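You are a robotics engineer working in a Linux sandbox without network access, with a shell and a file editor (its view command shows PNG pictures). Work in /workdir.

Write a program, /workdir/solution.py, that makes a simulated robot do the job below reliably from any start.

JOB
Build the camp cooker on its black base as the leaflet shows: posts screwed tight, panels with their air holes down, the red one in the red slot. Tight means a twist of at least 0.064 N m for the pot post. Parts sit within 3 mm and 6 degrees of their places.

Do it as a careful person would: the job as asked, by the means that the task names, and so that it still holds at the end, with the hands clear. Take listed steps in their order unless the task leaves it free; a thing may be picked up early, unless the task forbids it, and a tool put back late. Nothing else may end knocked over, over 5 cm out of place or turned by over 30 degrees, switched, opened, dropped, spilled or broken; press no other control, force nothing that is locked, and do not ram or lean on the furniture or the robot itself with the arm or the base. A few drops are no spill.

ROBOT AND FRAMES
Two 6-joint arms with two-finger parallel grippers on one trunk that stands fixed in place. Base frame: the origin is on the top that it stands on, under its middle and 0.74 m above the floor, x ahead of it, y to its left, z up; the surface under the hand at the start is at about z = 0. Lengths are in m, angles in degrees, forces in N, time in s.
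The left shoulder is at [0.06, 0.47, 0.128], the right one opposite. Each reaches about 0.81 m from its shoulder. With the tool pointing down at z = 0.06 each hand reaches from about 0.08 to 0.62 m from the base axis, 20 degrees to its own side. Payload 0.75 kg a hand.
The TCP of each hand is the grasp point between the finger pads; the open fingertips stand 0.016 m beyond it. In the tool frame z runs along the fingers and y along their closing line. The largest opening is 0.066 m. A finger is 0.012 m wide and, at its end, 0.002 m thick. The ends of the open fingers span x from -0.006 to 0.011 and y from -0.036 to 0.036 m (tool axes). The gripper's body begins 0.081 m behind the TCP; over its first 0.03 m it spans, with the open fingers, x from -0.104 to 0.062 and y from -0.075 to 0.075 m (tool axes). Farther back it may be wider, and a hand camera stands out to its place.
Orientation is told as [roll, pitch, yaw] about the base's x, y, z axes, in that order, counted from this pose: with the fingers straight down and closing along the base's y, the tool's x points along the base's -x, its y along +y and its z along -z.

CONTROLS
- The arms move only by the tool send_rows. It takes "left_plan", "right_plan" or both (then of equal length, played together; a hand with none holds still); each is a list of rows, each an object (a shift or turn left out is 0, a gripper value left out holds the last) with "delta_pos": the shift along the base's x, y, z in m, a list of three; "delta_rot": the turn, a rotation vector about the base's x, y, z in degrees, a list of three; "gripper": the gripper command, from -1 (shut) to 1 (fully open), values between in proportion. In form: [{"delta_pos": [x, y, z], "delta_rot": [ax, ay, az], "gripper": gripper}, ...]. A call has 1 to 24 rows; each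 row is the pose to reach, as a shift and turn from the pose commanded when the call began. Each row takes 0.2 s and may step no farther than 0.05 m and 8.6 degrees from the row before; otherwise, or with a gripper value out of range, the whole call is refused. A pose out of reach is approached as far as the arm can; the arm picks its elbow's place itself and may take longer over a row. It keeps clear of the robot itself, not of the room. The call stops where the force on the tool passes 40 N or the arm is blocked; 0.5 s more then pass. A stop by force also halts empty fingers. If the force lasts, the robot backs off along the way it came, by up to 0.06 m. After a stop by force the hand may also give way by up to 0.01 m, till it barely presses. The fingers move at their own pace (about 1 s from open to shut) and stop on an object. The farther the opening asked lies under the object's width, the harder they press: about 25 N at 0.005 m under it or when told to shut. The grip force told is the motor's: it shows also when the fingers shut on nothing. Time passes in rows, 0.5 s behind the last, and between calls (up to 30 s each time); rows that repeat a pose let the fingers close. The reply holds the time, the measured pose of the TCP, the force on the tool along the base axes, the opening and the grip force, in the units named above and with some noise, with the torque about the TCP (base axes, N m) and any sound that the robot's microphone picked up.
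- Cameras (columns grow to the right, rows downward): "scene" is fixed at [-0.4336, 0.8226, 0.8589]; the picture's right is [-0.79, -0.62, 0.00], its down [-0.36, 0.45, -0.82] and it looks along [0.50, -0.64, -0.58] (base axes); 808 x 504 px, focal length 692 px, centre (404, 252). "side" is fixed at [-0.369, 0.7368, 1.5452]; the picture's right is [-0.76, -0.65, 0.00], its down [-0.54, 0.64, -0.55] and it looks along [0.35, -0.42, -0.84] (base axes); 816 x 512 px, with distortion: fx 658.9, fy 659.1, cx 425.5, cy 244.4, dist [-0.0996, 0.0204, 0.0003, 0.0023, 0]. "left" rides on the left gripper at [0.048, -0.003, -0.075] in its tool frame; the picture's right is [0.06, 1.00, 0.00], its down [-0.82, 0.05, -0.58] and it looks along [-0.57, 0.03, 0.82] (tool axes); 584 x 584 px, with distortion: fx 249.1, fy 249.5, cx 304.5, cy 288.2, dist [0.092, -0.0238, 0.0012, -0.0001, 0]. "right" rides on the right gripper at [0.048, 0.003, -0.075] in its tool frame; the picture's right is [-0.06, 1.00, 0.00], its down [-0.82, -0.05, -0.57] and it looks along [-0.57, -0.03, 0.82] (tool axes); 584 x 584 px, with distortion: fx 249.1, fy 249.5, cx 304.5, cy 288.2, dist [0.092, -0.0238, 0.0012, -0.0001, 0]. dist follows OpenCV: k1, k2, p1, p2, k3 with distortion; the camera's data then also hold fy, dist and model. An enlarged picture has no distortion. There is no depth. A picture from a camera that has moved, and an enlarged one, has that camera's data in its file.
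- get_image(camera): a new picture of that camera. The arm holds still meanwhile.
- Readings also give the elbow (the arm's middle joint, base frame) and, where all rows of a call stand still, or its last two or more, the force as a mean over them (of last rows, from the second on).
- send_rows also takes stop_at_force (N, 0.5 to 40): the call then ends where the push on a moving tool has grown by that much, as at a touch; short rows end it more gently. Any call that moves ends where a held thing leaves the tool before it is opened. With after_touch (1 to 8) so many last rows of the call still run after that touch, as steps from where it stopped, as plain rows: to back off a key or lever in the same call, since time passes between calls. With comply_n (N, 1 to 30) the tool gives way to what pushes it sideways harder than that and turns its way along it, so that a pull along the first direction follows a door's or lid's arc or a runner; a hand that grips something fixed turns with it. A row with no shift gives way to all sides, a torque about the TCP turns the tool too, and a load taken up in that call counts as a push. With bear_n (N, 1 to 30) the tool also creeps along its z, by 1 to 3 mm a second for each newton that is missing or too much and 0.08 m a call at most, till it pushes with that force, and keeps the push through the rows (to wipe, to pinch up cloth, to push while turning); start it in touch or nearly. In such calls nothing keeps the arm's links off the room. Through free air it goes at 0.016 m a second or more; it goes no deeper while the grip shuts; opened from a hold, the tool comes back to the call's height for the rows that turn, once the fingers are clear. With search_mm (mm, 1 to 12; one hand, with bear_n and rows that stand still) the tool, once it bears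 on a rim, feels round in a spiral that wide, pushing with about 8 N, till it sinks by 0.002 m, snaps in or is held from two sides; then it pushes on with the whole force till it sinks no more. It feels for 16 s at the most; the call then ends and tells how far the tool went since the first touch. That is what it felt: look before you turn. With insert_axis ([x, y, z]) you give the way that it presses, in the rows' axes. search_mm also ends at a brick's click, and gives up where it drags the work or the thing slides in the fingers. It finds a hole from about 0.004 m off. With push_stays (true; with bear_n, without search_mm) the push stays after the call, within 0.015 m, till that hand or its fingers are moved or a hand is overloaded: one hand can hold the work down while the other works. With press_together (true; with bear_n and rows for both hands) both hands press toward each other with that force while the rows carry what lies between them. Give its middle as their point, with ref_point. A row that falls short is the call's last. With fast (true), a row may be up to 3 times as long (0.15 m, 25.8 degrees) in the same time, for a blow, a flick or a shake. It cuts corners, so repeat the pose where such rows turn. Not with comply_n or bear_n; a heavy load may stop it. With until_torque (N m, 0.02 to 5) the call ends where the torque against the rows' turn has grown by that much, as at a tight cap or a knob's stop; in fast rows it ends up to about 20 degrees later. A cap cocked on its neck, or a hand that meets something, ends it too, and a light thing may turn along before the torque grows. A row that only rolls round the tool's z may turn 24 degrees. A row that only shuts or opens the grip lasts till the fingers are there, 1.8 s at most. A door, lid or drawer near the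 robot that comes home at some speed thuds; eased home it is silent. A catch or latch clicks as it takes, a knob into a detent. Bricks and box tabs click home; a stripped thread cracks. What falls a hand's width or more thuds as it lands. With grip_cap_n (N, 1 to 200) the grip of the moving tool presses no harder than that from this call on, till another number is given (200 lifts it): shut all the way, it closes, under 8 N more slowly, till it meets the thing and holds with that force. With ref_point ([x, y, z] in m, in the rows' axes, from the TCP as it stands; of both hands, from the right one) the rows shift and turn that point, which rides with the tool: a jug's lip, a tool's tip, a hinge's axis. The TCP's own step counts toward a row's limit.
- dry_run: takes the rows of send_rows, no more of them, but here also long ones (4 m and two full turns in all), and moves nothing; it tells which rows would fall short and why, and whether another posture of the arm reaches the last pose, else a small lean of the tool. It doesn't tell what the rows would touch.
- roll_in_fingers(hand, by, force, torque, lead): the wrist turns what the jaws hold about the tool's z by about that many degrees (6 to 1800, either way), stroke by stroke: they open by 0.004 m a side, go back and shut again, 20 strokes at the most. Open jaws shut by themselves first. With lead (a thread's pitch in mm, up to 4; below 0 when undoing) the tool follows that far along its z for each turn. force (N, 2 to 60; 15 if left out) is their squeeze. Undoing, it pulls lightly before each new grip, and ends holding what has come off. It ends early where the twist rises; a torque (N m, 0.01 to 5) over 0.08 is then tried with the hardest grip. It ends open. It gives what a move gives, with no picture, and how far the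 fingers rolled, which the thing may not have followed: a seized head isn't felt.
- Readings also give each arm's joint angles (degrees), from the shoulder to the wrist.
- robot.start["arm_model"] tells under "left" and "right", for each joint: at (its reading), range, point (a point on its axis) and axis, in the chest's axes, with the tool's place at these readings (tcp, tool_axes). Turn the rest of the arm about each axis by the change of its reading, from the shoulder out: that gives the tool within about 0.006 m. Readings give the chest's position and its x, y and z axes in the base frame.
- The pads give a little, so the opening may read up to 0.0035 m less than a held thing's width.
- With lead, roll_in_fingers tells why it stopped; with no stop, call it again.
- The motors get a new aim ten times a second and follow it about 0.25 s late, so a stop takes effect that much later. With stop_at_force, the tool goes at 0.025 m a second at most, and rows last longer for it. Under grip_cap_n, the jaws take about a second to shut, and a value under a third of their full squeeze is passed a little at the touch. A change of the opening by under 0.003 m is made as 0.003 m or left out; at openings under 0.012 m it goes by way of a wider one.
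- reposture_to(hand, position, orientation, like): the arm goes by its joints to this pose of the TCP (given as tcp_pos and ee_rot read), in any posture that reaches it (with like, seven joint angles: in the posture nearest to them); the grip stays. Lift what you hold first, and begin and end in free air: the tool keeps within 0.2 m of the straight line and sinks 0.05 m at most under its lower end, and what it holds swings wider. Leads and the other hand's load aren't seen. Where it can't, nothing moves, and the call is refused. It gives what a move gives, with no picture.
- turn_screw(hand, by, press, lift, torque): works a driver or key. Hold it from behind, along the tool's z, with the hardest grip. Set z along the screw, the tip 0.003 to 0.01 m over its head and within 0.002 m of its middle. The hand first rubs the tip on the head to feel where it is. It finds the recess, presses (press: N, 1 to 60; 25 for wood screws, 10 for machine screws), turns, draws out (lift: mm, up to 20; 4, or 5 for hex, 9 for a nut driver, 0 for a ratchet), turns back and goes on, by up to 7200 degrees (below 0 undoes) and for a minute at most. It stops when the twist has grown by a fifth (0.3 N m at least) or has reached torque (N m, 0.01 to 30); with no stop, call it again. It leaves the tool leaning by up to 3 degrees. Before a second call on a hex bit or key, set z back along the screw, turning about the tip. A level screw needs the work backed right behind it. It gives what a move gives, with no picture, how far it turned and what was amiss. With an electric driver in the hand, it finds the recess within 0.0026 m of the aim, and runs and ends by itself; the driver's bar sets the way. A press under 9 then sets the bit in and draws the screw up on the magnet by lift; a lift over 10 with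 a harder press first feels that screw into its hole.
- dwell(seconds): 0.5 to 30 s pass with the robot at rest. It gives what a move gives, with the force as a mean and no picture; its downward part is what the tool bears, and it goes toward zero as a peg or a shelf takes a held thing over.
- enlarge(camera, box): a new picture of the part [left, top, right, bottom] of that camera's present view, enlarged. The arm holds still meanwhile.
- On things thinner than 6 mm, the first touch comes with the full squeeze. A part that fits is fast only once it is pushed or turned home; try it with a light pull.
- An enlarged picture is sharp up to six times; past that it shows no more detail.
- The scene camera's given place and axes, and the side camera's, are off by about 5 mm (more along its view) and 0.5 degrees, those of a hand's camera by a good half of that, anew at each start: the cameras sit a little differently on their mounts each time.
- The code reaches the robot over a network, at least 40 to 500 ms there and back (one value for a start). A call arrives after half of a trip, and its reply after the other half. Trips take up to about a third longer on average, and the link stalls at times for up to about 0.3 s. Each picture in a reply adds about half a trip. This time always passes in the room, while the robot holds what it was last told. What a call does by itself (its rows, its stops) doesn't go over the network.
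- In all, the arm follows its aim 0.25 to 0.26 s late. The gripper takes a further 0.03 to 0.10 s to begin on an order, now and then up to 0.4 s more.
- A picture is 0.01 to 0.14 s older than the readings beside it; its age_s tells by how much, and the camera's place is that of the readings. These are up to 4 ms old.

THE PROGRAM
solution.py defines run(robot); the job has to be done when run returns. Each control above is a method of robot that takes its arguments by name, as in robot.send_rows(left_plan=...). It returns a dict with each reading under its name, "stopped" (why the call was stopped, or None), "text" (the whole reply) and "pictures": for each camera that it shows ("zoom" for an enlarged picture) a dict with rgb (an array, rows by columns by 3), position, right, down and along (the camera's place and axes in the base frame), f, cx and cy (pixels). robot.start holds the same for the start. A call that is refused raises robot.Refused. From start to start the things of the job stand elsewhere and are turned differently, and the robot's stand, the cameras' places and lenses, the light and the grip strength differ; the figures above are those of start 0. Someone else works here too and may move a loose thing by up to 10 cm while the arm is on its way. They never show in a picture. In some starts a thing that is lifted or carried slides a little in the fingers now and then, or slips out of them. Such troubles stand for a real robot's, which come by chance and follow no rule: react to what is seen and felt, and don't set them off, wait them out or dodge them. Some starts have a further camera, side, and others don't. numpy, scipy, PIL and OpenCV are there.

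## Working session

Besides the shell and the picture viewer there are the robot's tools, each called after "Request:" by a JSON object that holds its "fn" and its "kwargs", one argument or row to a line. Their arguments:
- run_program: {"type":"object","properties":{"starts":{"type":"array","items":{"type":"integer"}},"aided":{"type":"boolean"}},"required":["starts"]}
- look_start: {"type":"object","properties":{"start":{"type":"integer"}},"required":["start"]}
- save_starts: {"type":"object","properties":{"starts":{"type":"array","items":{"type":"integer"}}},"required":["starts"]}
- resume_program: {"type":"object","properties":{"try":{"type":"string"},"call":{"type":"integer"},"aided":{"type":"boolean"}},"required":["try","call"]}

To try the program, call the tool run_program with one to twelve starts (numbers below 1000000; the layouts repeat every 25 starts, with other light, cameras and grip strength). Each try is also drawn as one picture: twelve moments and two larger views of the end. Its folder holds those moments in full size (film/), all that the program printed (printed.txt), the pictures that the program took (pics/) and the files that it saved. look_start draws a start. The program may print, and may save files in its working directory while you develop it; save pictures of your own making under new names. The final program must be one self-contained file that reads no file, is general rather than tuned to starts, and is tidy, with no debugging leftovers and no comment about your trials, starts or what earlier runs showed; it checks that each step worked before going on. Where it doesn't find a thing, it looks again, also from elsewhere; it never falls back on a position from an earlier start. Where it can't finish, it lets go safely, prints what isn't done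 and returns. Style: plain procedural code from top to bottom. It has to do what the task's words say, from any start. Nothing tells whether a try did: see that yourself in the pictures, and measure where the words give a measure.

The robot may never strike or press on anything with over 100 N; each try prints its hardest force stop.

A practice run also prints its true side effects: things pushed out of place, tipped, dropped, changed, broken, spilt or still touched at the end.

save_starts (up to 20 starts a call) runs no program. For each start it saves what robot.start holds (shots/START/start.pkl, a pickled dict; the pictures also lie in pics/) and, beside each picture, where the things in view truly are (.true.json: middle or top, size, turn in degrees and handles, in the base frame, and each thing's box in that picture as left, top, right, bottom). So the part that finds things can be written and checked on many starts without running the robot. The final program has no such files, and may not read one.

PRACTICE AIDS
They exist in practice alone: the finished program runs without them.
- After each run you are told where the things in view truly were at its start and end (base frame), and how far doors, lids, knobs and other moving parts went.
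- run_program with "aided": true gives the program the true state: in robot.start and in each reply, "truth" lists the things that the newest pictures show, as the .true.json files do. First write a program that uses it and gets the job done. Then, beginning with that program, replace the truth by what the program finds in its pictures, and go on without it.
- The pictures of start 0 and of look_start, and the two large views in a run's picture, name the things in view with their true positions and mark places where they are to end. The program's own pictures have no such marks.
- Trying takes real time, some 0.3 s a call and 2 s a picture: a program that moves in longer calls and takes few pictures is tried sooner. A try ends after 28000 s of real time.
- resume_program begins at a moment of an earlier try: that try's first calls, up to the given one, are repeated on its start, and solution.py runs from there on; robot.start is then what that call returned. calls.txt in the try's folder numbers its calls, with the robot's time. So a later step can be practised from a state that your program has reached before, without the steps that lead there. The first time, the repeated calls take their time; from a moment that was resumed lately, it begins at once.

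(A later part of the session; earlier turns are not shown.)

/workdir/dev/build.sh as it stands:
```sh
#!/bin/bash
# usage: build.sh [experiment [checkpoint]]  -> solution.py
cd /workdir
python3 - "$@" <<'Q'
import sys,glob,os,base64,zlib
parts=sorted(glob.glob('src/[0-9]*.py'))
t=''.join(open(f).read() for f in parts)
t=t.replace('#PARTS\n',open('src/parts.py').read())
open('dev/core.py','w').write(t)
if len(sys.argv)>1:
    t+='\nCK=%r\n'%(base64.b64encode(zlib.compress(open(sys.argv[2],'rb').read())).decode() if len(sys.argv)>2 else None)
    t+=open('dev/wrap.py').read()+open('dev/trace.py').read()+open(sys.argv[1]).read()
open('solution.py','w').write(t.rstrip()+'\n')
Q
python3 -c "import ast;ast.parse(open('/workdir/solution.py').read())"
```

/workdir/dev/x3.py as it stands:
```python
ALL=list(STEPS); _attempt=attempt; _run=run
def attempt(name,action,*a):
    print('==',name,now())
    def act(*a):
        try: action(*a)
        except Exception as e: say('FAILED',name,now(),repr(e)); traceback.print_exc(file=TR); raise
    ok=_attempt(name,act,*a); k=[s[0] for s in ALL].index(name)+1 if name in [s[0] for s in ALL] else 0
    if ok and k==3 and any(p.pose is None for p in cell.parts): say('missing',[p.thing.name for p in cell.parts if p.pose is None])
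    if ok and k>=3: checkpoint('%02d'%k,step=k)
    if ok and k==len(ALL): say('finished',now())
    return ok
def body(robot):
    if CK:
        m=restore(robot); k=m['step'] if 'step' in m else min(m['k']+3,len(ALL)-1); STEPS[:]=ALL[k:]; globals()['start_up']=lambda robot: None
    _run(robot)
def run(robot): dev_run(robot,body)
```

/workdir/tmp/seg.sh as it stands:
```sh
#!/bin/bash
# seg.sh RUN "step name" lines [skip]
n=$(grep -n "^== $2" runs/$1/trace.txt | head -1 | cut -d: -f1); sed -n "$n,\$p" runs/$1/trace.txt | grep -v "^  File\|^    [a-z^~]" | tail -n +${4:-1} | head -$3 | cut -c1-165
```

```bash
cd /workdir && dev/build.sh dev/x3.py
```

```text
(no output)
```

Request:
{"fn": "run_program", "kwargs": {
  "starts": [322,319,318,307,308,309,310,311,312,313,315,316],
  "aided": true
}}

```text
start 322: the program ran to its end; ended at 1673 s after 902 calls; force stops 0; side effects: none; picture: runs/042_start322/film.png
truly, at the start (base frame, m): priming pan middle [0.173, -0.043, 0.015], turned 48.0 degrees; red can stove middle [0.43, -0.17, 0.032], turned -90.0 degrees; copper filler cover middle [0.34, -0.17, 0.018], turned -90.0 degrees; pot ring middle [0.207, -0.358, 0.02], turned 57.0 degrees; blue brew pot middle [0.41, -0.309, 0.044], turned -90.0 degrees; blue brew lid middle [0.229, 0.367, 0.024], turned -33.0 degrees; low windscreen panel middle [0.4, 0.15, 0.032], turned 0.0 degrees; tall windscreen panel middle [0.4, 0.198, 0.052], turned 0.0 degrees; tall windscreen panel middle [0.4, 0.243, 0.052], turned 0.0 degrees; tall windscreen panel middle [0.4, 0.288, 0.052], turned 0.0 degrees; tall windscreen panel middle [0.4, 0.333, 0.052], turned 0.0 degrees; tall windscreen panel middle [0.4, 0.378, 0.052], turned 0.0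 degrees; pot post middle [0.265, 0.145, 0.051], turned -90.0 degrees; pot post middle [0.265, 0.2, 0.051], turned -90.0 degrees; pot post middle [0.265, 0.255, 0.051], turned -90.0 degrees; cooker base middle [0.335, -0.005, 0.02], turned -90.0 degrees
truly, at the end (base frame, m): priming pan middle [0.335, -0.007, 0.027], turned -81.0 degrees; red can stove middle [0.336, -0.006, 0.044], turned -30.0 degrees; copper filler cover middle [0.334, -0.006, 0.07], turned -105.0 degrees; pot ring middle [0.335, -0.007, 0.1], turned 149.0 degrees; blue brew pot middle [0.335, -0.021, 0.128], turned -91.0 degrees; blue brew lid middle [0.334, -0.006, 0.171], turned 57.0 degrees; low windscreen panel middle [0.256, -0.006, 0.042], turned -90.0 degrees; tall windscreen panel middle [0.373, -0.074, 0.062], turned 30.0 degrees; tall windscreen panel middle [0.295, -0.073, 0.062], turned -30.0 degrees; tall windscreen panel middle [0.413, -0.007, 0.062], turned -90.0 degrees; tall windscreen panel middle [0.374, 0.061, 0.062], turned -30.0 degrees; tall windscreen panel middle [0.296, 0.062, 0.062], turned -150.0 degrees; pot post middle [0.311, -0.046, 0.061], turned -112.0 degrees; pot post middle [0.382, -0.006, 0.061], turned -104.0 degrees; pot post middle [0.312, 0.035, 0.061], turned -105.0 degrees; green camp t-shirt middle [0.596, -0.435, 0.035], its own corners (two of the hem, then the upper outer ends) [[0.677, -0.439, 0.002], [0.601, -0.458, 0.001], [0.58, -0.336, 0.001], [0.657, -0.508, 0.003]], the middle of its top edge [0.504, -0.382, 0.002], 17% lying open
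finished c900 t1666

start 319: the program ran to its end; ended at 583 s after 316 calls; force stops 0; side effects: none; picture: runs/042_start319/film.png
truly, at the start (base frame, m): priming pan middle [0.189, -0.143, 0.017], turned 97.0 degrees; red can stove middle [0.43, -0.22, 0.032], turned -90.0 degrees; copper filler cover middle [0.34, -0.22, 0.018], turned -90.0 degrees; pot ring middle [0.222, -0.399, 0.02], turned -72.0 degrees; blue brew pot middle [0.41, -0.359, 0.044], turned -90.0 degrees; blue brew lid middle [0.234, 0.39, 0.02], turned 30.0 degrees; low windscreen panel middle [0.4, 0.1, 0.032], turned 0.0 degrees; tall windscreen panel middle [0.4, 0.148, 0.052], turned 0.0 degrees; tall windscreen panel middle [0.4, 0.193, 0.052], turned 0.0 degrees; tall windscreen panel middle [0.4, 0.238, 0.052], turned 0.0 degrees; tall windscreen panel middle [0.4, 0.283, 0.052], turned 0.0 degrees; tall windscreen panel middle [0.4, 0.328, 0.052], turned 0.0 degrees; pot post middle [0.265, 0.095, 0.051], turned -90.0 degrees; pot post middle [0.265, 0.15, 0.051], turned -90.0 degrees; pot post middle [0.265, 0.205, 0.051], turned -90.0 degrees; cooker base middle [0.335, -0.055, 0.02], turned -90.0 degrees
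truly, at the end (base frame, m): priming pan middle [0.189, -0.143, 0.017], turned 97.0 degrees; red can stove middle [0.43, -0.22, 0.032], turned -90.0 degrees; copper filler cover middle [0.34, -0.22, 0.018], turned -90.0 degrees; pot ring middle [0.222, -0.399, 0.02], turned -72.0 degrees; blue brew pot middle [0.41, -0.359, 0.044], turned -90.0 degrees; blue brew lid middle [0.234, 0.39, 0.02], turned 30.0 degrees; low windscreen panel middle [0.4, 0.1, 0.032], turned 0.0 degrees; tall windscreen panel middle [0.4, 0.148, 0.051], turned 0.0 degrees; tall windscreen panel middle [0.4, 0.193, 0.051], turned 0.0 degrees; tall windscreen panel middle [0.4, 0.238, 0.051], turned 0.0 degrees; tall windscreen panel middle [0.4, 0.283, 0.051], turned 0.0 degrees; tall windscreen panel middle [0.4, 0.328, 0.051], turned 0.0 degrees; pot post middle [0.311, -0.097, 0.065], turned -104.0 degrees; pot post middle [0.382, -0.055, 0.065], turned -58.0 degrees; pot post middle [0.334, -0.061, 0.029], turned -161.0 degrees; cooker base middle [0.335, -0.055, 0.02], turned -90.0 degrees
 RECOVER post c129 t253 Lost('the post does not show in its seat') open 27.1
 look_for post c137 t274 [316.7 -9.8 31.7]
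FAILED post at 120 degrees c184 t364 Trouble('the post was not found')
 look_for post c188 t371 None
FAILED post at 120 degrees c226 t434 Trouble('the post was not found')
 look_for post c230 t441 None
FAILED post at 120 degrees c268 t504 Trouble('the post was not found')
 look_for post c272 t511 None
FAILED post at 120 degrees c310 t573 Trouble('the post was not found')

start 318: the program ran to its end; ended at 1468 s after 787 calls; force stops 0; side effects: none; picture: runs/042_start318/film.png
truly, at the start (base frame, m): priming pan middle [0.163, -0.127, 0.013], turned 31.0 degrees; red can stove middle [0.43, -0.17, 0.032], turned -90.0 degrees; copper filler cover middle [0.34, -0.17, 0.018], turned -90.0 degrees; pot ring middle [0.177, -0.334, 0.019], turned 64.0 degrees; blue brew pot middle [0.41, -0.31, 0.044], turned -90.0 degrees; blue brew lid middle [0.227, 0.377, 0.024], turned -45.0 degrees; low windscreen panel middle [0.4, 0.15, 0.032], turned 0.0 degrees; tall windscreen panel middle [0.4, 0.197, 0.052], turned 0.0 degrees; tall windscreen panel middle [0.4, 0.242, 0.052], turned 0.0 degrees; tall windscreen panel middle [0.4, 0.287, 0.052], turned 0.0 degrees; tall windscreen panel middle [0.4, 0.332, 0.052], turned 0.0 degrees; tall windscreen panel middle [0.4, 0.377, 0.052], turned 0.0 degrees; pot post middle [0.265, 0.145, 0.051], turned -90.0 degrees; pot post middle [0.265, 0.2, 0.051], turned -90.0 degrees; pot post middle [0.265, 0.255, 0.051], turned -90.0 degrees; cooker base middle [0.335, -0.005, 0.02], turned -90.0 degrees
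truly, at the end (base frame, m): priming pan middle [0.335, -0.008, 0.027], turned 44.0 degrees; red can stove middle [0.335, -0.007, 0.044], turned -29.0 degrees; copper filler cover middle [0.334, -0.007, 0.07], turned -106.0 degrees; pot ring middle [0.335, -0.006, 0.1], turned 149.0 degrees; blue brew pot middle [0.334, -0.02, 0.128], turned -91.0 degrees; blue brew lid middle [0.335, -0.005, 0.171], turned 59.0 degrees; low windscreen panel middle [0.257, -0.006, 0.042], turned -90.0 degrees; tall windscreen panel middle [0.373, -0.074, 0.062], turned 30.0 degrees; tall windscreen panel middle [0.294, -0.073, 0.062], turned -30.0 degrees; tall windscreen panel middle [0.413, -0.007, 0.062], turned -90.0 degrees; tall windscreen panel middle [0.374, 0.061, 0.062], turned -30.0 degrees; tall windscreen panel middle [0.296, 0.062, 0.062], turned 30.0 degrees; pot post middle [0.311, -0.047, 0.061], turned -60.0 degrees; pot post middle [0.382, -0.007, 0.061], turned -77.0 degrees; pot post middle [0.312, 0.035, 0.061], turned -106.0 degrees; green camp t-shirt middle [0.596, -0.435, 0.035], its own corners (two of the hem, then the upper outer ends) [[0.677, -0.44, 0.002], [0.601, -0.458, 0.001], [0.58, -0.336, 0.001], [0.657, -0.508, 0.003]], the middle of its top edge [0.504, -0.383, 0.002], 17% lying open
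finished c785 t1460

start 307: the program ran to its end; ended at 1665 s after 824 calls; force stops 0; side effects: none; picture: runs/042_start307/film.png
truly, at the start (base frame, m): priming pan middle [0.173, -0.008, 0.015], turned 4.0 degrees; red can stove middle [0.43, -0.22, 0.032], turned -90.0 degrees; copper filler cover middle [0.347, -0.234, 0.018], turned 78.0 degrees; pot ring middle [0.26, -0.35, 0.02], turned -90.0 degrees; blue brew pot middle [0.41, -0.36, 0.044], turned -90.0 degrees; blue brew lid middle [0.181, 0.258, 0.023], turned 63.0 degrees; low windscreen panel middle [0.4, 0.1, 0.032], turned 0.0 degrees; tall windscreen panel middle [0.4, 0.147, 0.052], turned 0.0 degrees; tall windscreen panel middle [0.4, 0.192, 0.052], turned 0.0 degrees; tall windscreen panel middle [0.4, 0.237, 0.052], turned 0.0 degrees; tall windscreen panel middle [0.4, 0.282, 0.052], turned 0.0 degrees; tall windscreen panel middle [0.4, 0.327, 0.052], turned 0.0 degrees; pot post middle [0.265, 0.095, 0.051], turned -90.0 degrees; pot post middle [0.265, 0.15, 0.051], turned -90.0 degrees; pot post middle [0.265, 0.205, 0.051], turned -90.0 degrees; cooker base middle [0.335, -0.055, 0.02], turned -90.0 degrees
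truly, at the end (base frame, m): priming pan middle [0.335, -0.054, 0.027], turned -42.0 degrees; red can stove middle [0.335, -0.055, 0.044], turned -9.0 degrees; copper filler cover middle [0.334, -0.054, 0.07], turned 63.0 degrees; pot ring middle [0.333, -0.055, 0.1], turned -90.0 degrees; blue brew pot middle [0.41, -0.36, 0.044], turned -90.0 degrees; blue brew lid middle [0.179, 0.258, 0.023], turned 63.0 degrees; low windscreen panel middle [0.4, 0.1, 0.032], turned 0.0 degrees; tall windscreen panel middle [0.374, -0.122, 0.062], turned 31.0 degrees; tall windscreen panel middle [0.296, -0.123, 0.062], turned -29.0 degrees; tall windscreen panel middle [0.412, -0.054, 0.062], turned -89.0 degrees; tall windscreen panel middle [0.373, 0.013, 0.062], turned 151.0 degrees; tall windscreen panel middle [0.396, 0.282, 0.022], turned 0.0 degrees; pot post middle [0.311, -0.096, 0.061], turned -119.0 degrees; pot post middle [0.381, -0.054, 0.061], turned -70.0 degrees; pot post middle [0.31, -0.014, 0.061], turned -101.0 degrees; green camp t-shirt middle [0.596, -0.485, 0.035], its own corners (two of the hem, then the upper outer ends) [[0.677, -0.49, 0.002], [0.601, -0.508, 0.001], [0.58, -0.386, 0.001], [0.657, -0.558, 0.003]], the middle of its top edge [0.504, -0.433, 0.002], 17% lying open
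 RECOVER tall panel c564 t1081 Lost('a part slipped out of the left hand') open 0.0
 look_for tall panel c571 t1097 [382.3 334.4 37.9]
   found [416.1 300.2 9.0] tilt 0
 RECOVER tall panel c583 t1126 Lost('the tall panel is not where it was') open 22.0
 look_for tall panel c591 t1145 [416.1 300.2 9.0]
FAILED tall panel at 120 degrees c636 t1240 Trouble('the tall panel was not found')
 look_for tall panel c640 t1258 None
   found [385.8 145.6 9.0] tilt 0
 RECOVER tall panel c681 t1354 Lost('the tall panel is not where it was') open 21.8
 look_for tall panel c689 t1372 [385.8 145.6 9.0]
FAILED tall panel at 120 degrees c734 t1465 Trouble('the tall panel was not found')
 look_for tall panel c738 t1481 None
FAILED tall panel at 120 degrees c776 t1559 Trouble('the tall panel was not found')
 look_for tall panel c780 t1573 None
FAILED tall panel at 120 degrees c818 t1647 Trouble('the tall panel was not found')

start 308: the program ran to its end; ended at 1366 s after 796 calls; force stops 0; side effects: none; picture: runs/042_start308/film.png
truly, at the start (base frame, m): priming pan middle [0.218, -0.218, 0.017], turned -55.0 degrees; red can stove middle [0.413, -0.244, 0.032], turned -3.0 degrees; copper filler cover middle [0.34, -0.22, 0.018], turned -90.0 degrees; pot ring middle [0.26, -0.35, 0.02], turned -90.0 degrees; blue brew pot middle [0.41, -0.36, 0.044], turned -90.0 degrees; blue brew lid middle [0.198, 0.372, 0.023], turned 8.0 degrees; low windscreen panel middle [0.4, 0.1, 0.032], turned 0.0 degrees; tall windscreen panel middle [0.4, 0.147, 0.052], turned 0.0 degrees; tall windscreen panel middle [0.4, 0.192, 0.052], turned 0.0 degrees; tall windscreen panel middle [0.4, 0.237, 0.052], turned 0.0 degrees; tall windscreen panel middle [0.4,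 0.282, 0.052], turned 0.0 degrees; tall windscreen panel middle [0.4, 0.327, 0.052], turned 0.0 degrees; pot post middle [0.265, 0.095, 0.051], turned -90.0 degrees; pot post middle [0.265, 0.15, 0.051], turned -90.0 degrees; pot post middle [0.265, 0.205, 0.051], turned -90.0 degrees; cooker base middle [0.335, -0.055, 0.02], turned -90.0 degrees
truly, at the end (base frame, m): priming pan middle [0.335, -0.057, 0.027], turned -31.0 degrees; red can stove middle [0.336, -0.056, 0.044], turned -48.0 degrees; copper filler cover middle [0.335, -0.056, 0.07], turned -104.0 degrees; pot ring middle [0.335, -0.056, 0.1], turned -90.0 degrees; blue brew pot middle [0.333, -0.071, 0.128], turned -90.0 degrees; blue brew lid middle [0.333, -0.057, 0.171], turned 143.0 degrees; low windscreen panel middle [0.256, -0.057, 0.042], turned 91.0 degrees; tall windscreen panel middle [0.374, -0.124, 0.062], turned -149.0 degrees; tall windscreen panel middle [0.296, -0.124, 0.062], turned -29.0 degrees; tall windscreen panel middle [0.412, -0.056, 0.062], turned -89.0 degrees; tall windscreen panel middle [0.372, 0.011, 0.062], turned -29.0 degrees; tall windscreen panel middle [0.294, 0.01, 0.062], turned -149.0 degrees; pot post middle [0.311, -0.097, 0.061], turned -124.0 degrees; pot post middle [0.381, -0.056, 0.061], turned 97.0 degrees; pot post middle [0.31, -0.016, 0.061], turned -120.0 degrees; green camp t-shirt middle [0.596, -0.485, 0.035], its own corners (two of the hem, then the upper outer ends) [[0.677, -0.49, 0.002], [0.601, -0.508, 0.001], [0.58, -0.386, 0.001], [0.657, -0.558, 0.003]], the middle of its top edge [0.504, -0.433, 0.002], 17% lying open
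finished c793 t1358

start 309: the program ran to its end; ended at 1911 s after 956 calls; force stops 0; side effects: none; picture: runs/042_start309/film.png
truly, at the start (base frame, m): priming pan middle [0.159, -0.032, 0.013], turned -82.0 degrees; red can stove middle [0.43, -0.22, 0.032], turned -90.0 degrees; copper filler cover middle [0.34, -0.22, 0.018], turned -90.0 degrees; pot ring middle [0.201, -0.371, 0.02], turned -82.0 degrees; blue brew pot middle [0.41, -0.359, 0.044], turned -90.0 degrees; blue brew lid middle [0.24, 0.328, 0.024], turned -169.0 degrees; low windscreen panel middle [0.4, 0.1, 0.032], turned 0.0 degrees; tall windscreen panel middle [0.4, 0.148, 0.052], turned 0.0 degrees; tall windscreen panel middle [0.4, 0.193, 0.052], turned 0.0 degrees; tall windscreen panel middle [0.4, 0.238, 0.052], turned 0.0 degrees; tall windscreen panel middle [0.4, 0.283, 0.052], turned 0.0 degrees; tall windscreen panel middle [0.4, 0.328, 0.052], turned 0.0 degrees; pot post middle [0.265, 0.095, 0.051], turned -90.0 degrees; pot post middle [0.265, 0.15, 0.051], turned -90.0 degrees; pot post middle [0.265, 0.205, 0.051], turned -90.0 degrees; cooker base middle [0.335, -0.055, 0.02], turned -90.0 degrees
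truly, at the end (base frame, m): priming pan middle [0.335, -0.055, 0.027], turned -129.0 degrees; red can stove middle [0.337, -0.055, 0.044], turned -118.0 degrees; copper filler cover middle [0.336, -0.055, 0.07], turned -103.0 degrees; pot ring middle [0.335, -0.055, 0.1], turned 31.0 degrees; blue brew pot middle [0.336, -0.07, 0.128], turned -90.0 degrees; blue brew lid middle [0.337, -0.055, 0.171], turned -31.0 degrees; low windscreen panel middle [0.257, -0.055, 0.042], turned -89.0 degrees; tall windscreen panel middle [0.375, -0.122, 0.062], turned -149.0 degrees; tall windscreen panel middle [0.296, -0.123, 0.062], turned -29.0 degrees; tall windscreen panel middle [0.412, -0.055, 0.062], turned -89.0 degrees; tall windscreen panel middle [0.372, 0.013, 0.062], turned 151.0 degrees; tall windscreen panel middle [0.294, 0.012, 0.062], turned -149.0 degrees; pot post middle [0.311, -0.096, 0.061], turned -119.0 degrees; pot post middle [0.381, -0.054, 0.061], turned -72.0 degrees; pot post middle [0.31, -0.015, 0.061], turned -88.0 degrees; green camp t-shirt middle [0.596, -0.485, 0.035], its own corners (two of the hem, then the upper outer ends) [[0.677, -0.489, 0.002], [0.601, -0.508, 0.001], [0.58, -0.386, 0.001], [0.657, -0.558, 0.003]], the middle of its top edge [0.504, -0.432, 0.002], 17% lying open
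finished c954 t1904

start 310: the program ran to its end; ended at 1602 s after 743 calls; force stops 0; side effects: none; picture: runs/042_start310/film.png
truly, at the start (base frame, m): priming pan middle [0.171, -0.196, 0.014], turned -137.0 degrees; red can stove middle [0.43, -0.22, 0.032], turned -90.0 degrees; copper filler cover middle [0.34, -0.22, 0.018], turned -90.0 degrees; pot ring middle [0.224, -0.354, 0.02], turned 93.0 degrees; blue brew pot middle [0.41, -0.36, 0.044], turned -90.0 degrees; blue brew lid middle [0.255, 0.371, 0.023], turned -121.0 degrees; low windscreen panel middle [0.4, 0.1, 0.032], turned 0.0 degrees; tall windscreen panel middle [0.4, 0.147, 0.052], turned 0.0 degrees; tall windscreen panel middle [0.4, 0.192, 0.052], turned 0.0 degrees; tall windscreen panel middle [0.4, 0.237, 0.052], turned 0.0 degrees; tall windscreen panel middle [0.4, 0.282, 0.052], turned 0.0 degrees; tall windscreen panel middle [0.4, 0.327, 0.052], turned 0.0 degrees; pot post middle [0.265, 0.095, 0.051], turned -90.0 degrees; pot post middle [0.265, 0.15, 0.051], turned -90.0 degrees; pot post middle [0.265, 0.205, 0.051], turned -90.0 degrees; cooker base middle [0.335, -0.055, 0.02], turned -90.0 degrees
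truly, at the end (base frame, m): priming pan middle [0.334, -0.056, 0.027], turned -177.0 degrees; red can stove middle [0.335, -0.054, 0.044], turned -120.0 degrees; copper filler cover middle [0.335, -0.055, 0.07], turned -44.0 degrees; pot ring middle [0.335, -0.055, 0.1], turned 31.0 degrees; blue brew pot middle [0.335, -0.071, 0.128], turned -89.0 degrees; blue brew lid middle [0.335, -0.057, 0.171], turned 1.0 degrees; low windscreen panel middle [0.254, -0.058, 0.041], turned -89.0 degrees; tall windscreen panel middle [0.375, -0.123, 0.062], turned -149.0 degrees; tall windscreen panel middle [0.296, -0.124, 0.062], turned -29.0 degrees; tall windscreen panel middle [0.412, -0.055, 0.062], turned -89.0 degrees; tall windscreen panel middle [0.372, 0.012, 0.062], turned -28.0 degrees; tall windscreen panel middle [0.294, 0.011, 0.062], turned -149.0 degrees; pot post middle [0.311, -0.097, 0.061], turned -119.0 degrees; pot post middle [0.381, -0.055, 0.061], turned -59.0 degrees; pot post middle [0.31, -0.015, 0.061], turned -105.0 degrees; cooker base middle [0.334, -0.056, 0.02], turned -89.0 degrees
finished c740 t1591

start 311: the program ran to its end; ended at 2324 s after 1072 calls; force stops 0; side effects: none; picture: runs/042_start311/film.png
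truly, at the start (base frame, m): priming pan middle [0.178, -0.161, 0.016], turned -175.0 degrees; red can stove middle [0.43, -0.22, 0.032], turned -90.0 degrees; copper filler cover middle [0.34, -0.22, 0.018], turned -90.0 degrees; pot ring middle [0.199, -0.319, 0.02], turned -33.0 degrees; blue brew pot middle [0.41, -0.36, 0.044], turned -90.0 degrees; blue brew lid middle [0.246, 0.375, 0.022], turned 99.0 degrees; low windscreen panel middle [0.4, 0.1, 0.032], turned 0.0 degrees; tall windscreen panel middle [0.4, 0.147, 0.052], turned 0.0 degrees; tall windscreen panel middle [0.4, 0.192, 0.052], turned 0.0 degrees; tall windscreen panel middle [0.4, 0.237, 0.052], turned 0.0 degrees; tall windscreen panel middle [0.4, 0.282, 0.052], turned 0.0 degrees; tall windscreen panel middle [0.4, 0.327, 0.052], turned 0.0 degrees; pot post middle [0.265, 0.095, 0.051], turned -90.0 degrees; pot post middle [0.265, 0.15, 0.051], turned -90.0 degrees; pot post middle [0.265, 0.205, 0.051], turned -90.0 degrees; cooker base middle [0.335, -0.055, 0.02], turned -90.0 degrees
truly, at the end (base frame, m): priming pan middle [0.334, -0.056, 0.027], turned -144.0 degrees; red can stove middle [0.334, -0.055, 0.044], turned -115.0 degrees; copper filler cover middle [0.333, -0.055, 0.07], turned -165.0 degrees; pot ring middle [0.334, -0.056, 0.1], turned -90.0 degrees; blue brew pot middle [0.333, -0.07, 0.128], turned -89.0 degrees; blue brew lid middle [0.334, -0.055, 0.171], turned -156.0 degrees; low windscreen panel middle [0.256, -0.056, 0.042], turned -90.0 degrees; tall windscreen panel middle [0.374, -0.123, 0.062], turned -149.0 degrees; tall windscreen panel middle [0.295, -0.124, 0.062], turned -29.0 degrees; tall windscreen panel middle [0.412, -0.056, 0.062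], turned -89.0 degrees; tall windscreen panel middle [0.372, 0.012, 0.062], turned -29.0 degrees; tall windscreen panel middle [0.294, 0.011, 0.062], turned -149.0 degrees; pot post middle [0.311, -0.097, 0.061], turned -121.0 degrees; pot post middle [0.381, -0.056, 0.061], turned -75.0 degrees; pot post middle [0.31, -0.016, 0.061], turned -109.0 degrees; cooker base middle [0.334, -0.056, 0.02], turned -90.0 degrees
finished c1070 t2315

start 312: the program ran to its end; ended at 1139 s after 603 calls; force stops 0; side effects: none; picture: runs/042_start312/film.png
truly, at the start (base frame, m): priming pan middle [0.176, -0.087, 0.015], turned 71.0 degrees; red can stove middle [0.43, -0.22, 0.032], turned -90.0 degrees; copper filler cover middle [0.353, -0.252, 0.018], turned -146.0 degrees; pot ring middle [0.209, -0.368, 0.02], turned -67.0 degrees; blue brew pot middle [0.41, -0.36, 0.044], turned -90.0 degrees; blue brew lid middle [0.258, 0.373, 0.023], turned 156.0 degrees; low windscreen panel middle [0.4, 0.1, 0.032], turned 0.0 degrees; tall windscreen panel middle [0.4, 0.147, 0.052], turned 0.0 degrees; tall windscreen panel middle [0.4, 0.192, 0.052], turned 0.0 degrees; tall windscreen panel middle [0.4, 0.237, 0.052], turned 0.0 degrees; tall windscreen panel middle [0.4, 0.282, 0.052], turned 0.0 degrees; tall windscreen panel middle [0.4, 0.327, 0.052], turned 0.0 degrees; pot post middle [0.265, 0.095, 0.051], turned -90.0 degrees; pot post middle [0.265, 0.15, 0.051], turned -90.0 degrees; pot post middle [0.265, 0.205, 0.051], turned -90.0 degrees; cooker base middle [0.335, -0.055, 0.02], turned -90.0 degrees
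truly, at the end (base frame, m): priming pan middle [0.314, -0.038, 0.032], turned 86.0 degrees; red can stove middle [0.371, -0.101, 0.052], turned -10.0 degrees; copper filler cover middle [0.3, -0.02, 0.032], turned -97.0 degrees; pot ring middle [0.209, -0.368, 0.02], turned -67.0 degrees; blue brew pot middle [0.41, -0.36, 0.044], turned -90.0 degrees; blue brew lid middle [0.258, 0.374, 0.022], turned 156.0 degrees; low windscreen panel middle [0.4, 0.1, 0.032], turned 0.0 degrees; tall windscreen panel middle [0.4, 0.149, 0.051], turned 0.0 degrees; tall windscreen panel middle [0.4, 0.194, 0.051], turned 0.0 degrees; tall windscreen panel middle [0.4, 0.239, 0.051], turned 0.0 degrees; tall windscreen panel middle [0.4, 0.284, 0.051], turned 0.0 degrees; tall windscreen panel middle [0.4, 0.329, 0.051], turned 0.0 degrees; pot post middle [0.281, -0.064, 0.061], turned 167.0 degrees; pot post middle [0.34, -0.12, 0.061], turned -149.0 degrees; pot post middle [0.359, -0.041, 0.061], turned 167.0 degrees; cooker base middle [0.327, -0.075, 0.02], turned -163.0 degrees
 RECOVER pan c277 t539 Lost('the pan is not in the fingers') open 0.2
 slide stove c375 t708 right cost 22.2 lean 18
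 RECOVER cover c393 t752 Lost('a part slipped out of the right hand') open 27.5
 look_for cover c401 t770 [338.3 -51.8 61.4]
FAILED checking the stove c447 t853 Trouble('the cover was not found')
 RECOVER stove c459 t876 Lost('the stove does not show in its seat') open 66.0
 look_for stove c467 t898 [346.5 -59.3 25.1]
FAILED checking the stove c513 t984 Trouble('the stove was not found')
 look_for stove c517 t992 None
FAILED checking the stove c555 t1056 Trouble('the stove was not found')
 look_for stove c559 t1064 None
FAILED checking the stove c597 t1128 Trouble('the stove was not found')

start 313: the program ran to its end; ended at 1420 s after 799 calls; force stops 0; side effects: none; picture: runs/042_start313/film.png
truly, at the start (base frame, m): priming pan middle [0.25, -0.17, 0.017], turned -90.0 degrees; red can stove middle [0.411, -0.197, 0.032], turned -168.0 degrees; copper filler cover middle [0.34, -0.17, 0.018], turned -90.0 degrees; pot ring middle [0.235, -0.31, 0.02], turned 85.0 degrees; blue brew pot middle [0.41, -0.309, 0.044], turned -90.0 degrees; blue brew lid middle [0.231, 0.441, 0.02], turned -41.0 degrees; low windscreen panel middle [0.4, 0.15, 0.032], turned 0.0 degrees; tall windscreen panel middle [0.4, 0.198, 0.052], turned 0.0 degrees; tall windscreen panel middle [0.4, 0.243, 0.052], turned 0.0 degrees; tall windscreen panel middle [0.4, 0.288, 0.052], turned 0.0 degrees; tall windscreen panel middle [0.4, 0.333, 0.052], turned 0.0 degrees; tall windscreen panel middle [0.4, 0.378, 0.052], turned 0.0 degrees; pot post middle [0.265, 0.145, 0.051], turned -90.0 degrees; pot post middle [0.265, 0.2, 0.051], turned -90.0 degrees; pot post middle [0.265, 0.255, 0.051], turned -90.0 degrees; cooker base middle [0.335, -0.005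, 0.02], turned -90.0 degrees
truly, at the end (base frame, m): priming pan middle [0.334, -0.008, 0.027], turned -113.0 degrees; red can stove middle [0.335, -0.007, 0.044], turned -63.0 degrees; copper filler cover middle [0.335, -0.007, 0.07], turned -105.0 degrees; pot ring middle [0.336, -0.007, 0.1], turned 149.0 degrees; blue brew pot middle [0.334, -0.022, 0.128], turned -91.0 degrees; blue brew lid middle [0.334, -0.007, 0.171], turned 19.0 degrees; low windscreen panel middle [0.257, -0.005, 0.042], turned -90.0 degrees; tall windscreen panel middle [0.372, -0.075, 0.062], turned 30.0 degrees; tall windscreen panel middle [0.295, -0.074, 0.062], turned -30.0 degrees; tall windscreen panel middle [0.413, -0.009, 0.062], turned -91.0 degrees; tall windscreen panel middle [0.376, 0.059, 0.062], turned -30.0 degrees; tall windscreen panel middle [0.296, 0.061, 0.062], turned -150.0 degrees; pot post middle [0.31, -0.047, 0.061], turned -105.0 degrees; pot post middle [0.382, -0.008, 0.061], turned 67.0 degrees; pot post middle [0.312, 0.034, 0.061], turned -121.0 degrees; green camp t-shirt middle [0.596, -0.435, 0.035], its own corners (two of the hem, then the upper outer ends) [[0.677, -0.439, 0.002], [0.601, -0.458, 0.001], [0.58, -0.336, 0.001], [0.657, -0.508, 0.003]], the middle of its top edge [0.504, -0.382, 0.002], 17% lying open
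finished c797 t1412

start 315: the program ran to its end; ended at 1671 s after 845 calls; force stops 0; side effects: none; picture: runs/042_start315/film.png
truly, at the start (base frame, m): priming pan middle [0.15, -0.129, 0.008], turned 76.0 degrees; red can stove middle [0.43, -0.22, 0.032], turned -90.0 degrees; copper filler cover middle [0.34, -0.22, 0.018], turned -90.0 degrees; pot ring middle [0.223, -0.368, 0.02], turned -25.0 degrees; blue brew pot middle [0.41, -0.359, 0.044], turned -90.0 degrees; blue brew lid middle [0.158, 0.277, 0.02], turned -98.0 degrees; low windscreen panel middle [0.4, 0.1, 0.032], turned 0.0 degrees; tall windscreen panel middle [0.4, 0.148, 0.052], turned 0.0 degrees; tall windscreen panel middle [0.4, 0.193, 0.052], turned 0.0 degrees; tall windscreen panel middle [0.4, 0.238, 0.052], turned 0.0 degrees; tall windscreen panel middle [0.4, 0.283, 0.052], turned 0.0 degrees; tall windscreen panel middle [0.4, 0.328, 0.052], turned 0.0 degrees; pot post middle [0.265, 0.095, 0.051], turned -90.0 degrees; pot post middle [0.265, 0.15, 0.051], turned -90.0 degrees; pot post middle [0.265, 0.205, 0.051], turned -90.0 degrees; cooker base middle [0.335, -0.055, 0.02], turned -90.0 degrees
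truly, at the end (base frame, m): priming pan middle [0.332, -0.059, 0.027], turned 102.0 degrees; red can stove middle [0.331, -0.059, 0.044], turned -133.0 degrees; copper filler cover middle [0.332, -0.06, 0.07], turned -104.0 degrees; pot ring middle [0.331, -0.06, 0.1], turned 30.0 degrees; blue brew pot middle [0.332, -0.074, 0.128], turned -90.0 degrees; blue brew lid middle [0.333, -0.06, 0.171], turned 69.0 degrees; low windscreen panel middle [0.254, -0.06, 0.042], turned -89.0 degrees; tall windscreen panel middle [0.371, -0.127, 0.062], turned -149.0 degrees; tall windscreen panel middle [0.293, -0.128, 0.062], turned -29.0 degrees; tall windscreen panel middle [0.409, -0.06, 0.062], turned -89.0 degrees; tall windscreen panel middle [0.37, 0.008, 0.062], turned 151.0 degrees; tall windscreen panel middle [0.292, 0.007, 0.062], turned -149.0 degrees; pot post middle [0.308, -0.101, 0.061], turned -124.0 degrees; pot post middle [0.379, -0.06, 0.061], turned -76.0 degrees; pot post middle [0.308, -0.019, 0.061], turned 68.0 degrees; green camp t-shirt middle [0.596, -0.485, 0.035], its own corners (two of the hem, then the upper outer ends) [[0.677, -0.489, 0.002], [0.601, -0.508, 0.001], [0.58, -0.386, 0.001], [0.657, -0.558, 0.003]], the middle of its top edge [0.504, -0.432, 0.002], 17% lying open
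 RECOVER ring c369 t769 Lost('the ring is not where it was') open 18.0
 look_for ring c377 t791 [218.8 -360.7 10.1]
   found [279.4 -357.5 9.9] tilt 2
finished c842 t1662

start 316: the program ran to its end; ended at 1414 s after 801 calls; force stops 0; side effects: none; picture: runs/042_start316/film.png
truly, at the start (base frame, m): priming pan middle [0.175, -0.153, 0.015], turned 180.0 degrees; red can stove middle [0.418, -0.257, 0.032], turned 172.0 degrees; copper filler cover middle [0.34, -0.22, 0.018], turned -90.0 degrees; pot ring middle [0.214, -0.339, 0.02], turned 161.0 degrees; blue brew pot middle [0.41, -0.36, 0.044], turned -90.0 degrees; blue brew lid middle [0.157, 0.265, 0.02], turned 105.0 degrees; low windscreen panel middle [0.4, 0.1, 0.032], turned 0.0 degrees; tall windscreen panel middle [0.4, 0.147, 0.052], turned 0.0 degrees; tall windscreen panel middle [0.4, 0.192, 0.052], turned 0.0 degrees; tall windscreen panel middle [0.4, 0.237, 0.052], turned 0.0 degrees; tall windscreen panel middle [0.4, 0.282, 0.052], turned 0.0 degrees; tall windscreen panel middle [0.4, 0.327, 0.052], turned 0.0 degrees; pot post middle [0.265, 0.095, 0.051], turned -90.0 degrees; pot post middle [0.265, 0.15, 0.051], turned -90.0 degrees; pot post middle [0.265, 0.205, 0.051], turned -90.0 degrees; cooker base middle [0.335, -0.055, 0.02], turned -90.0 degrees
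truly, at the end (base frame, m): priming pan middle [0.334, -0.055, 0.027], turned -165.0 degrees; red can stove middle [0.335, -0.054, 0.044], turned -114.0 degrees; copper filler cover middle [0.335, -0.054, 0.07], turned -105.0 degrees; pot ring middle [0.335, -0.056, 0.1], turned 150.0 degrees; blue brew pot middle [0.336, -0.069, 0.128], turned -90.0 degrees; blue brew lid middle [0.336, -0.055, 0.171], turned -135.0 degrees; low windscreen panel middle [0.257, -0.055, 0.042], turned 90.0 degrees; tall windscreen panel middle [0.374, -0.123, 0.062], turned -149.0 degrees; tall windscreen panel middle [0.295, -0.123, 0.062], turned -29.0 degrees; tall windscreen panel middle [0.413, -0.055, 0.062], turned -89.0 degrees; tall windscreen panel middle [0.373, 0.012, 0.062], turned -29.0 degrees; tall windscreen panel middle [0.295, 0.012, 0.062], turned -149.0 degrees; pot post middle [0.311, -0.096, 0.061], turned -121.0 degrees; pot post middle [0.382, -0.055, 0.061], turned 67.0 degrees; pot post middle [0.311, -0.015, 0.061], turned -120.0 degrees; cooker base middle [0.335, -0.055, 0.02], turned -90.0 degrees
finished c799 t1407
```

```bash
cd /workdir && tmp/seg.sh 042_start312 "checking the stove" 110 | grep -v "base share" | awk '!/fit/ || (NR%3==0)' | cut -c1-150 | head -70
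```

```text
== checking the stove c367 t693
   grip   c368 t696 66 -> 66.0 0.2N
      fit220 c371 v[122] stove share 0.91 n 67 at [339.11 -50.73  21.07] tilt 0.7 d [-0.43  0.3  -1.37  0.17  0.98  0.01]
   off_seat beside 2.8 above -0.3 tilt 0.7
      fit223 c375 v[122, 124] stove share 0.77 n 135 at [339.24 -49.39  21.49] tilt 2.5 d [-0.18  0.59 -1.51  0.56  0.47  0.02]
      fit226 c375 v[122, 124] stove share 0.74 n 130 at [339.23 -49.39  21.48] tilt 2.5 d [-0.16  0.54 -0.77  0.65  0.53  0.02]
   off_seat beside 2.7 above 0.1 tilt 2.5
 seated False c375 t708
   TRUTH stove [1.0 2.0 0.1] yaw 0.0 tilt 0 base [0.335, -0.057, 0.02] -90.0 panels []
 slide stove c375 t708 right cost 22.2 lean 18
   grip   c376 t712 66 -> 66.0 0.1N
   creep  c379 t719 off [-0.6 0.2 -0.7 -0.2 0.3 -0.1] z 52.1 F [-0.5 -0.8 1.6]
   settle c379 t719 off [-0.6 0.2 -0.7 -0.2 0.3 -0.1] z 52.1 F [-0.5 -0.8 1.6]
   grip   c380 t721 0 -> 56.5 9.4N
   creep  c382 t729 off [9.0 -6.0 5.8 -0.0 -0.8 0.4] z 57.3 F [1.9 -2.6 2.2]
   settle c385 t732 off [9.2 -6.2 4.0 -0.3 -0.7 -0.9] z 55.5 F [12.0 -6.9 19.2]
 release c385 t732
   creep  c386 t733 off [0.1 0.1 -1.2 -0.1 0.0 -0.2] z 55.3 F [6.5 -9.1 11.4]
   grip   c387 t735 66 -> 64.9 0.0N
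   creep  c388 t738 off [-29.1 16.3 -19.0 -0.8 2.6 1.6] z 78.2 F [0.5 0.2 -1.9]
   grip   c389 t740 26 -> 47.3 9.8N
      fit234 c392 v[127] cover share 0.26 n 10 at [335.32 -47.42  61.38] tilt 2.6 d [-0.68 -0.03  0.6  -0.84  0.23 -0.04]
      fit237 c392 v[127] cover share 0.26 n 16 at [341.44 -56.97  76.37] tilt 0.6 d [-0.31 -0.86  0.46 -3.4  -1.8  -0.  ]
   [393 send_rows] stopped in row 23 (right hand): the held thing left the tool; the commanded pose is now the measured one []
 RECOVER cover c393 t752 Lost('a part slipped out of the right hand') open 27.5
   grip   c394 t753 44 -> 43.6 0.1N
      fit240 c398 v[128] cover share 0.17 n 10 at [321.77 -55.63  61.27] tilt 7.8 d [ 1.14  0.25 -2.46  0.23  0.67 -0.07]
      fit243 c398 v[128] cover share 0.00 n 0 at [321.84 -54.68  62.13] tilt 8.8 d [ 2.26  1.2   0.93 -0.37  0.86 -0.15]
      fit246 c401 v[128, 129] cover share 0.16 n 21 at [324.76 -53.31  68.35] tilt 12.3 d [ 0.39  0.13 -0.18 -0.46 -1.5   0.25]
      fit249 c401 v[128, 129] cover share 0.16 n 21 at [322.42 -54.71  70.96] tilt 12.5 d [-0.21 -0.09  0.54 -0.27  0.1  -0.01]
      fit252 c401 v[128, 129] cover share 0.19 n 24 at [322.79 -54.65  70.89] tilt 17.0 d [ 0.14 -0.14 -0.16 -0.65 -0.98  0.34]
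 look_for cover c401 t770 [338.3 -51.8 61.4]
   grip   c402 t773 66 -> 66.0 0.1N
      fit253 c408 v[132, 131, 130] cover share 0.17 n 33 at [271.21  99.95   2.87] tilt 21.7 d [ 2.32  0.93  0.25  0.09 -0.41 -0.17]
   examine cover False 0.07 [271.2 99.9 2.9]
   examine cover False 0.07 [402.6 54.0 11.0]
   examine cover False 0.16 [500.5 -128.3 3.5]
      fit256 c408 v[130, 132, 131] cover share 0.11 n 21 at [458.67  61.99   4.2 ] tilt 21.8 d [ 1.45  1.07  0.94 -0.12  3.75  0.92]
   examine cover False 0.05 [458.7 62.0 4.2]
   examine cover False 0.10 [501.5 -105.2 7.1]
   examine cover False 0.05 [452.6 -63.3 9.3]
   grip   c410 t792 66 -> 66.0 0.1N
   grip   c419 t806 66 -> 66.0 0.0N
   examine cover False 0.18 [427.4 295.5 9.8]
   examine cover False 0.13 [480.6 352.8 1.9]
      fit261 c427 v[139, 140, 133] cover share 0.37 n 41 at [ 431.08 -398.76   25.05] tilt 22.5 d [-0.67  1.32  1.54  1.04  0.27  0.32]
   examine cover False 0.13 [431.1 -398.8 25.0]
   examine cover False 0.13 [436.4 351.8 -1.2]
   examine cover False 0.12 [431.1 92.8 14.8]
      fit264 c427 v[139, 140, 133] cover share 0.50 n 64 at [ 505.52 -430.      6.95] tilt 18.5 d [ 3.08  0.79 -2.1   0.12 -0.35 -0.06]
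   examine cover False 0.12 [505.5 -430.0 7.0]
   grip   c429 t824 66 -> 66.0 0.2N
   grip   c439 t841 66 -> 66.0 0.1N
   examine cover False 0.09 [439.5 88.3 3.7]
      fit266 c447 v[148, 141, 142] cover share 0.31 n 35 at [ 183.64 -432.37    7.18] tilt 22.5 d [ 1.07  0.91 -1.61 -0.51 -0.    0.03]
   examine cover False 0.08 [183.6 -432.4 7.2]
   examine cover False 0.09 [427.2 -399.7 18.7]
   examine cover False 0.06 [397.9 122.7 19.2]
      fit269 c447 v[146, 145, 147] cover share 0.54 n 104 at [ 303.31 -151.95   12.6 ] tilt 2.9 d [-0.32 -0.83 -0.63 -0.48 -0.82  0.02]
   examine cover False 0.09 [303.3 -152.0 12.6]
   examine cover False 0.07 [392.6 346.3 0.9]
FAILED checking the stove c447 t853 Trouble('the cover was not found')
Traceback (most recent call last):
<run_path>.Lost: a part slipped out of the right hand

During handling of the above exception, another exception occurred:

Traceback (most recent call last):
```

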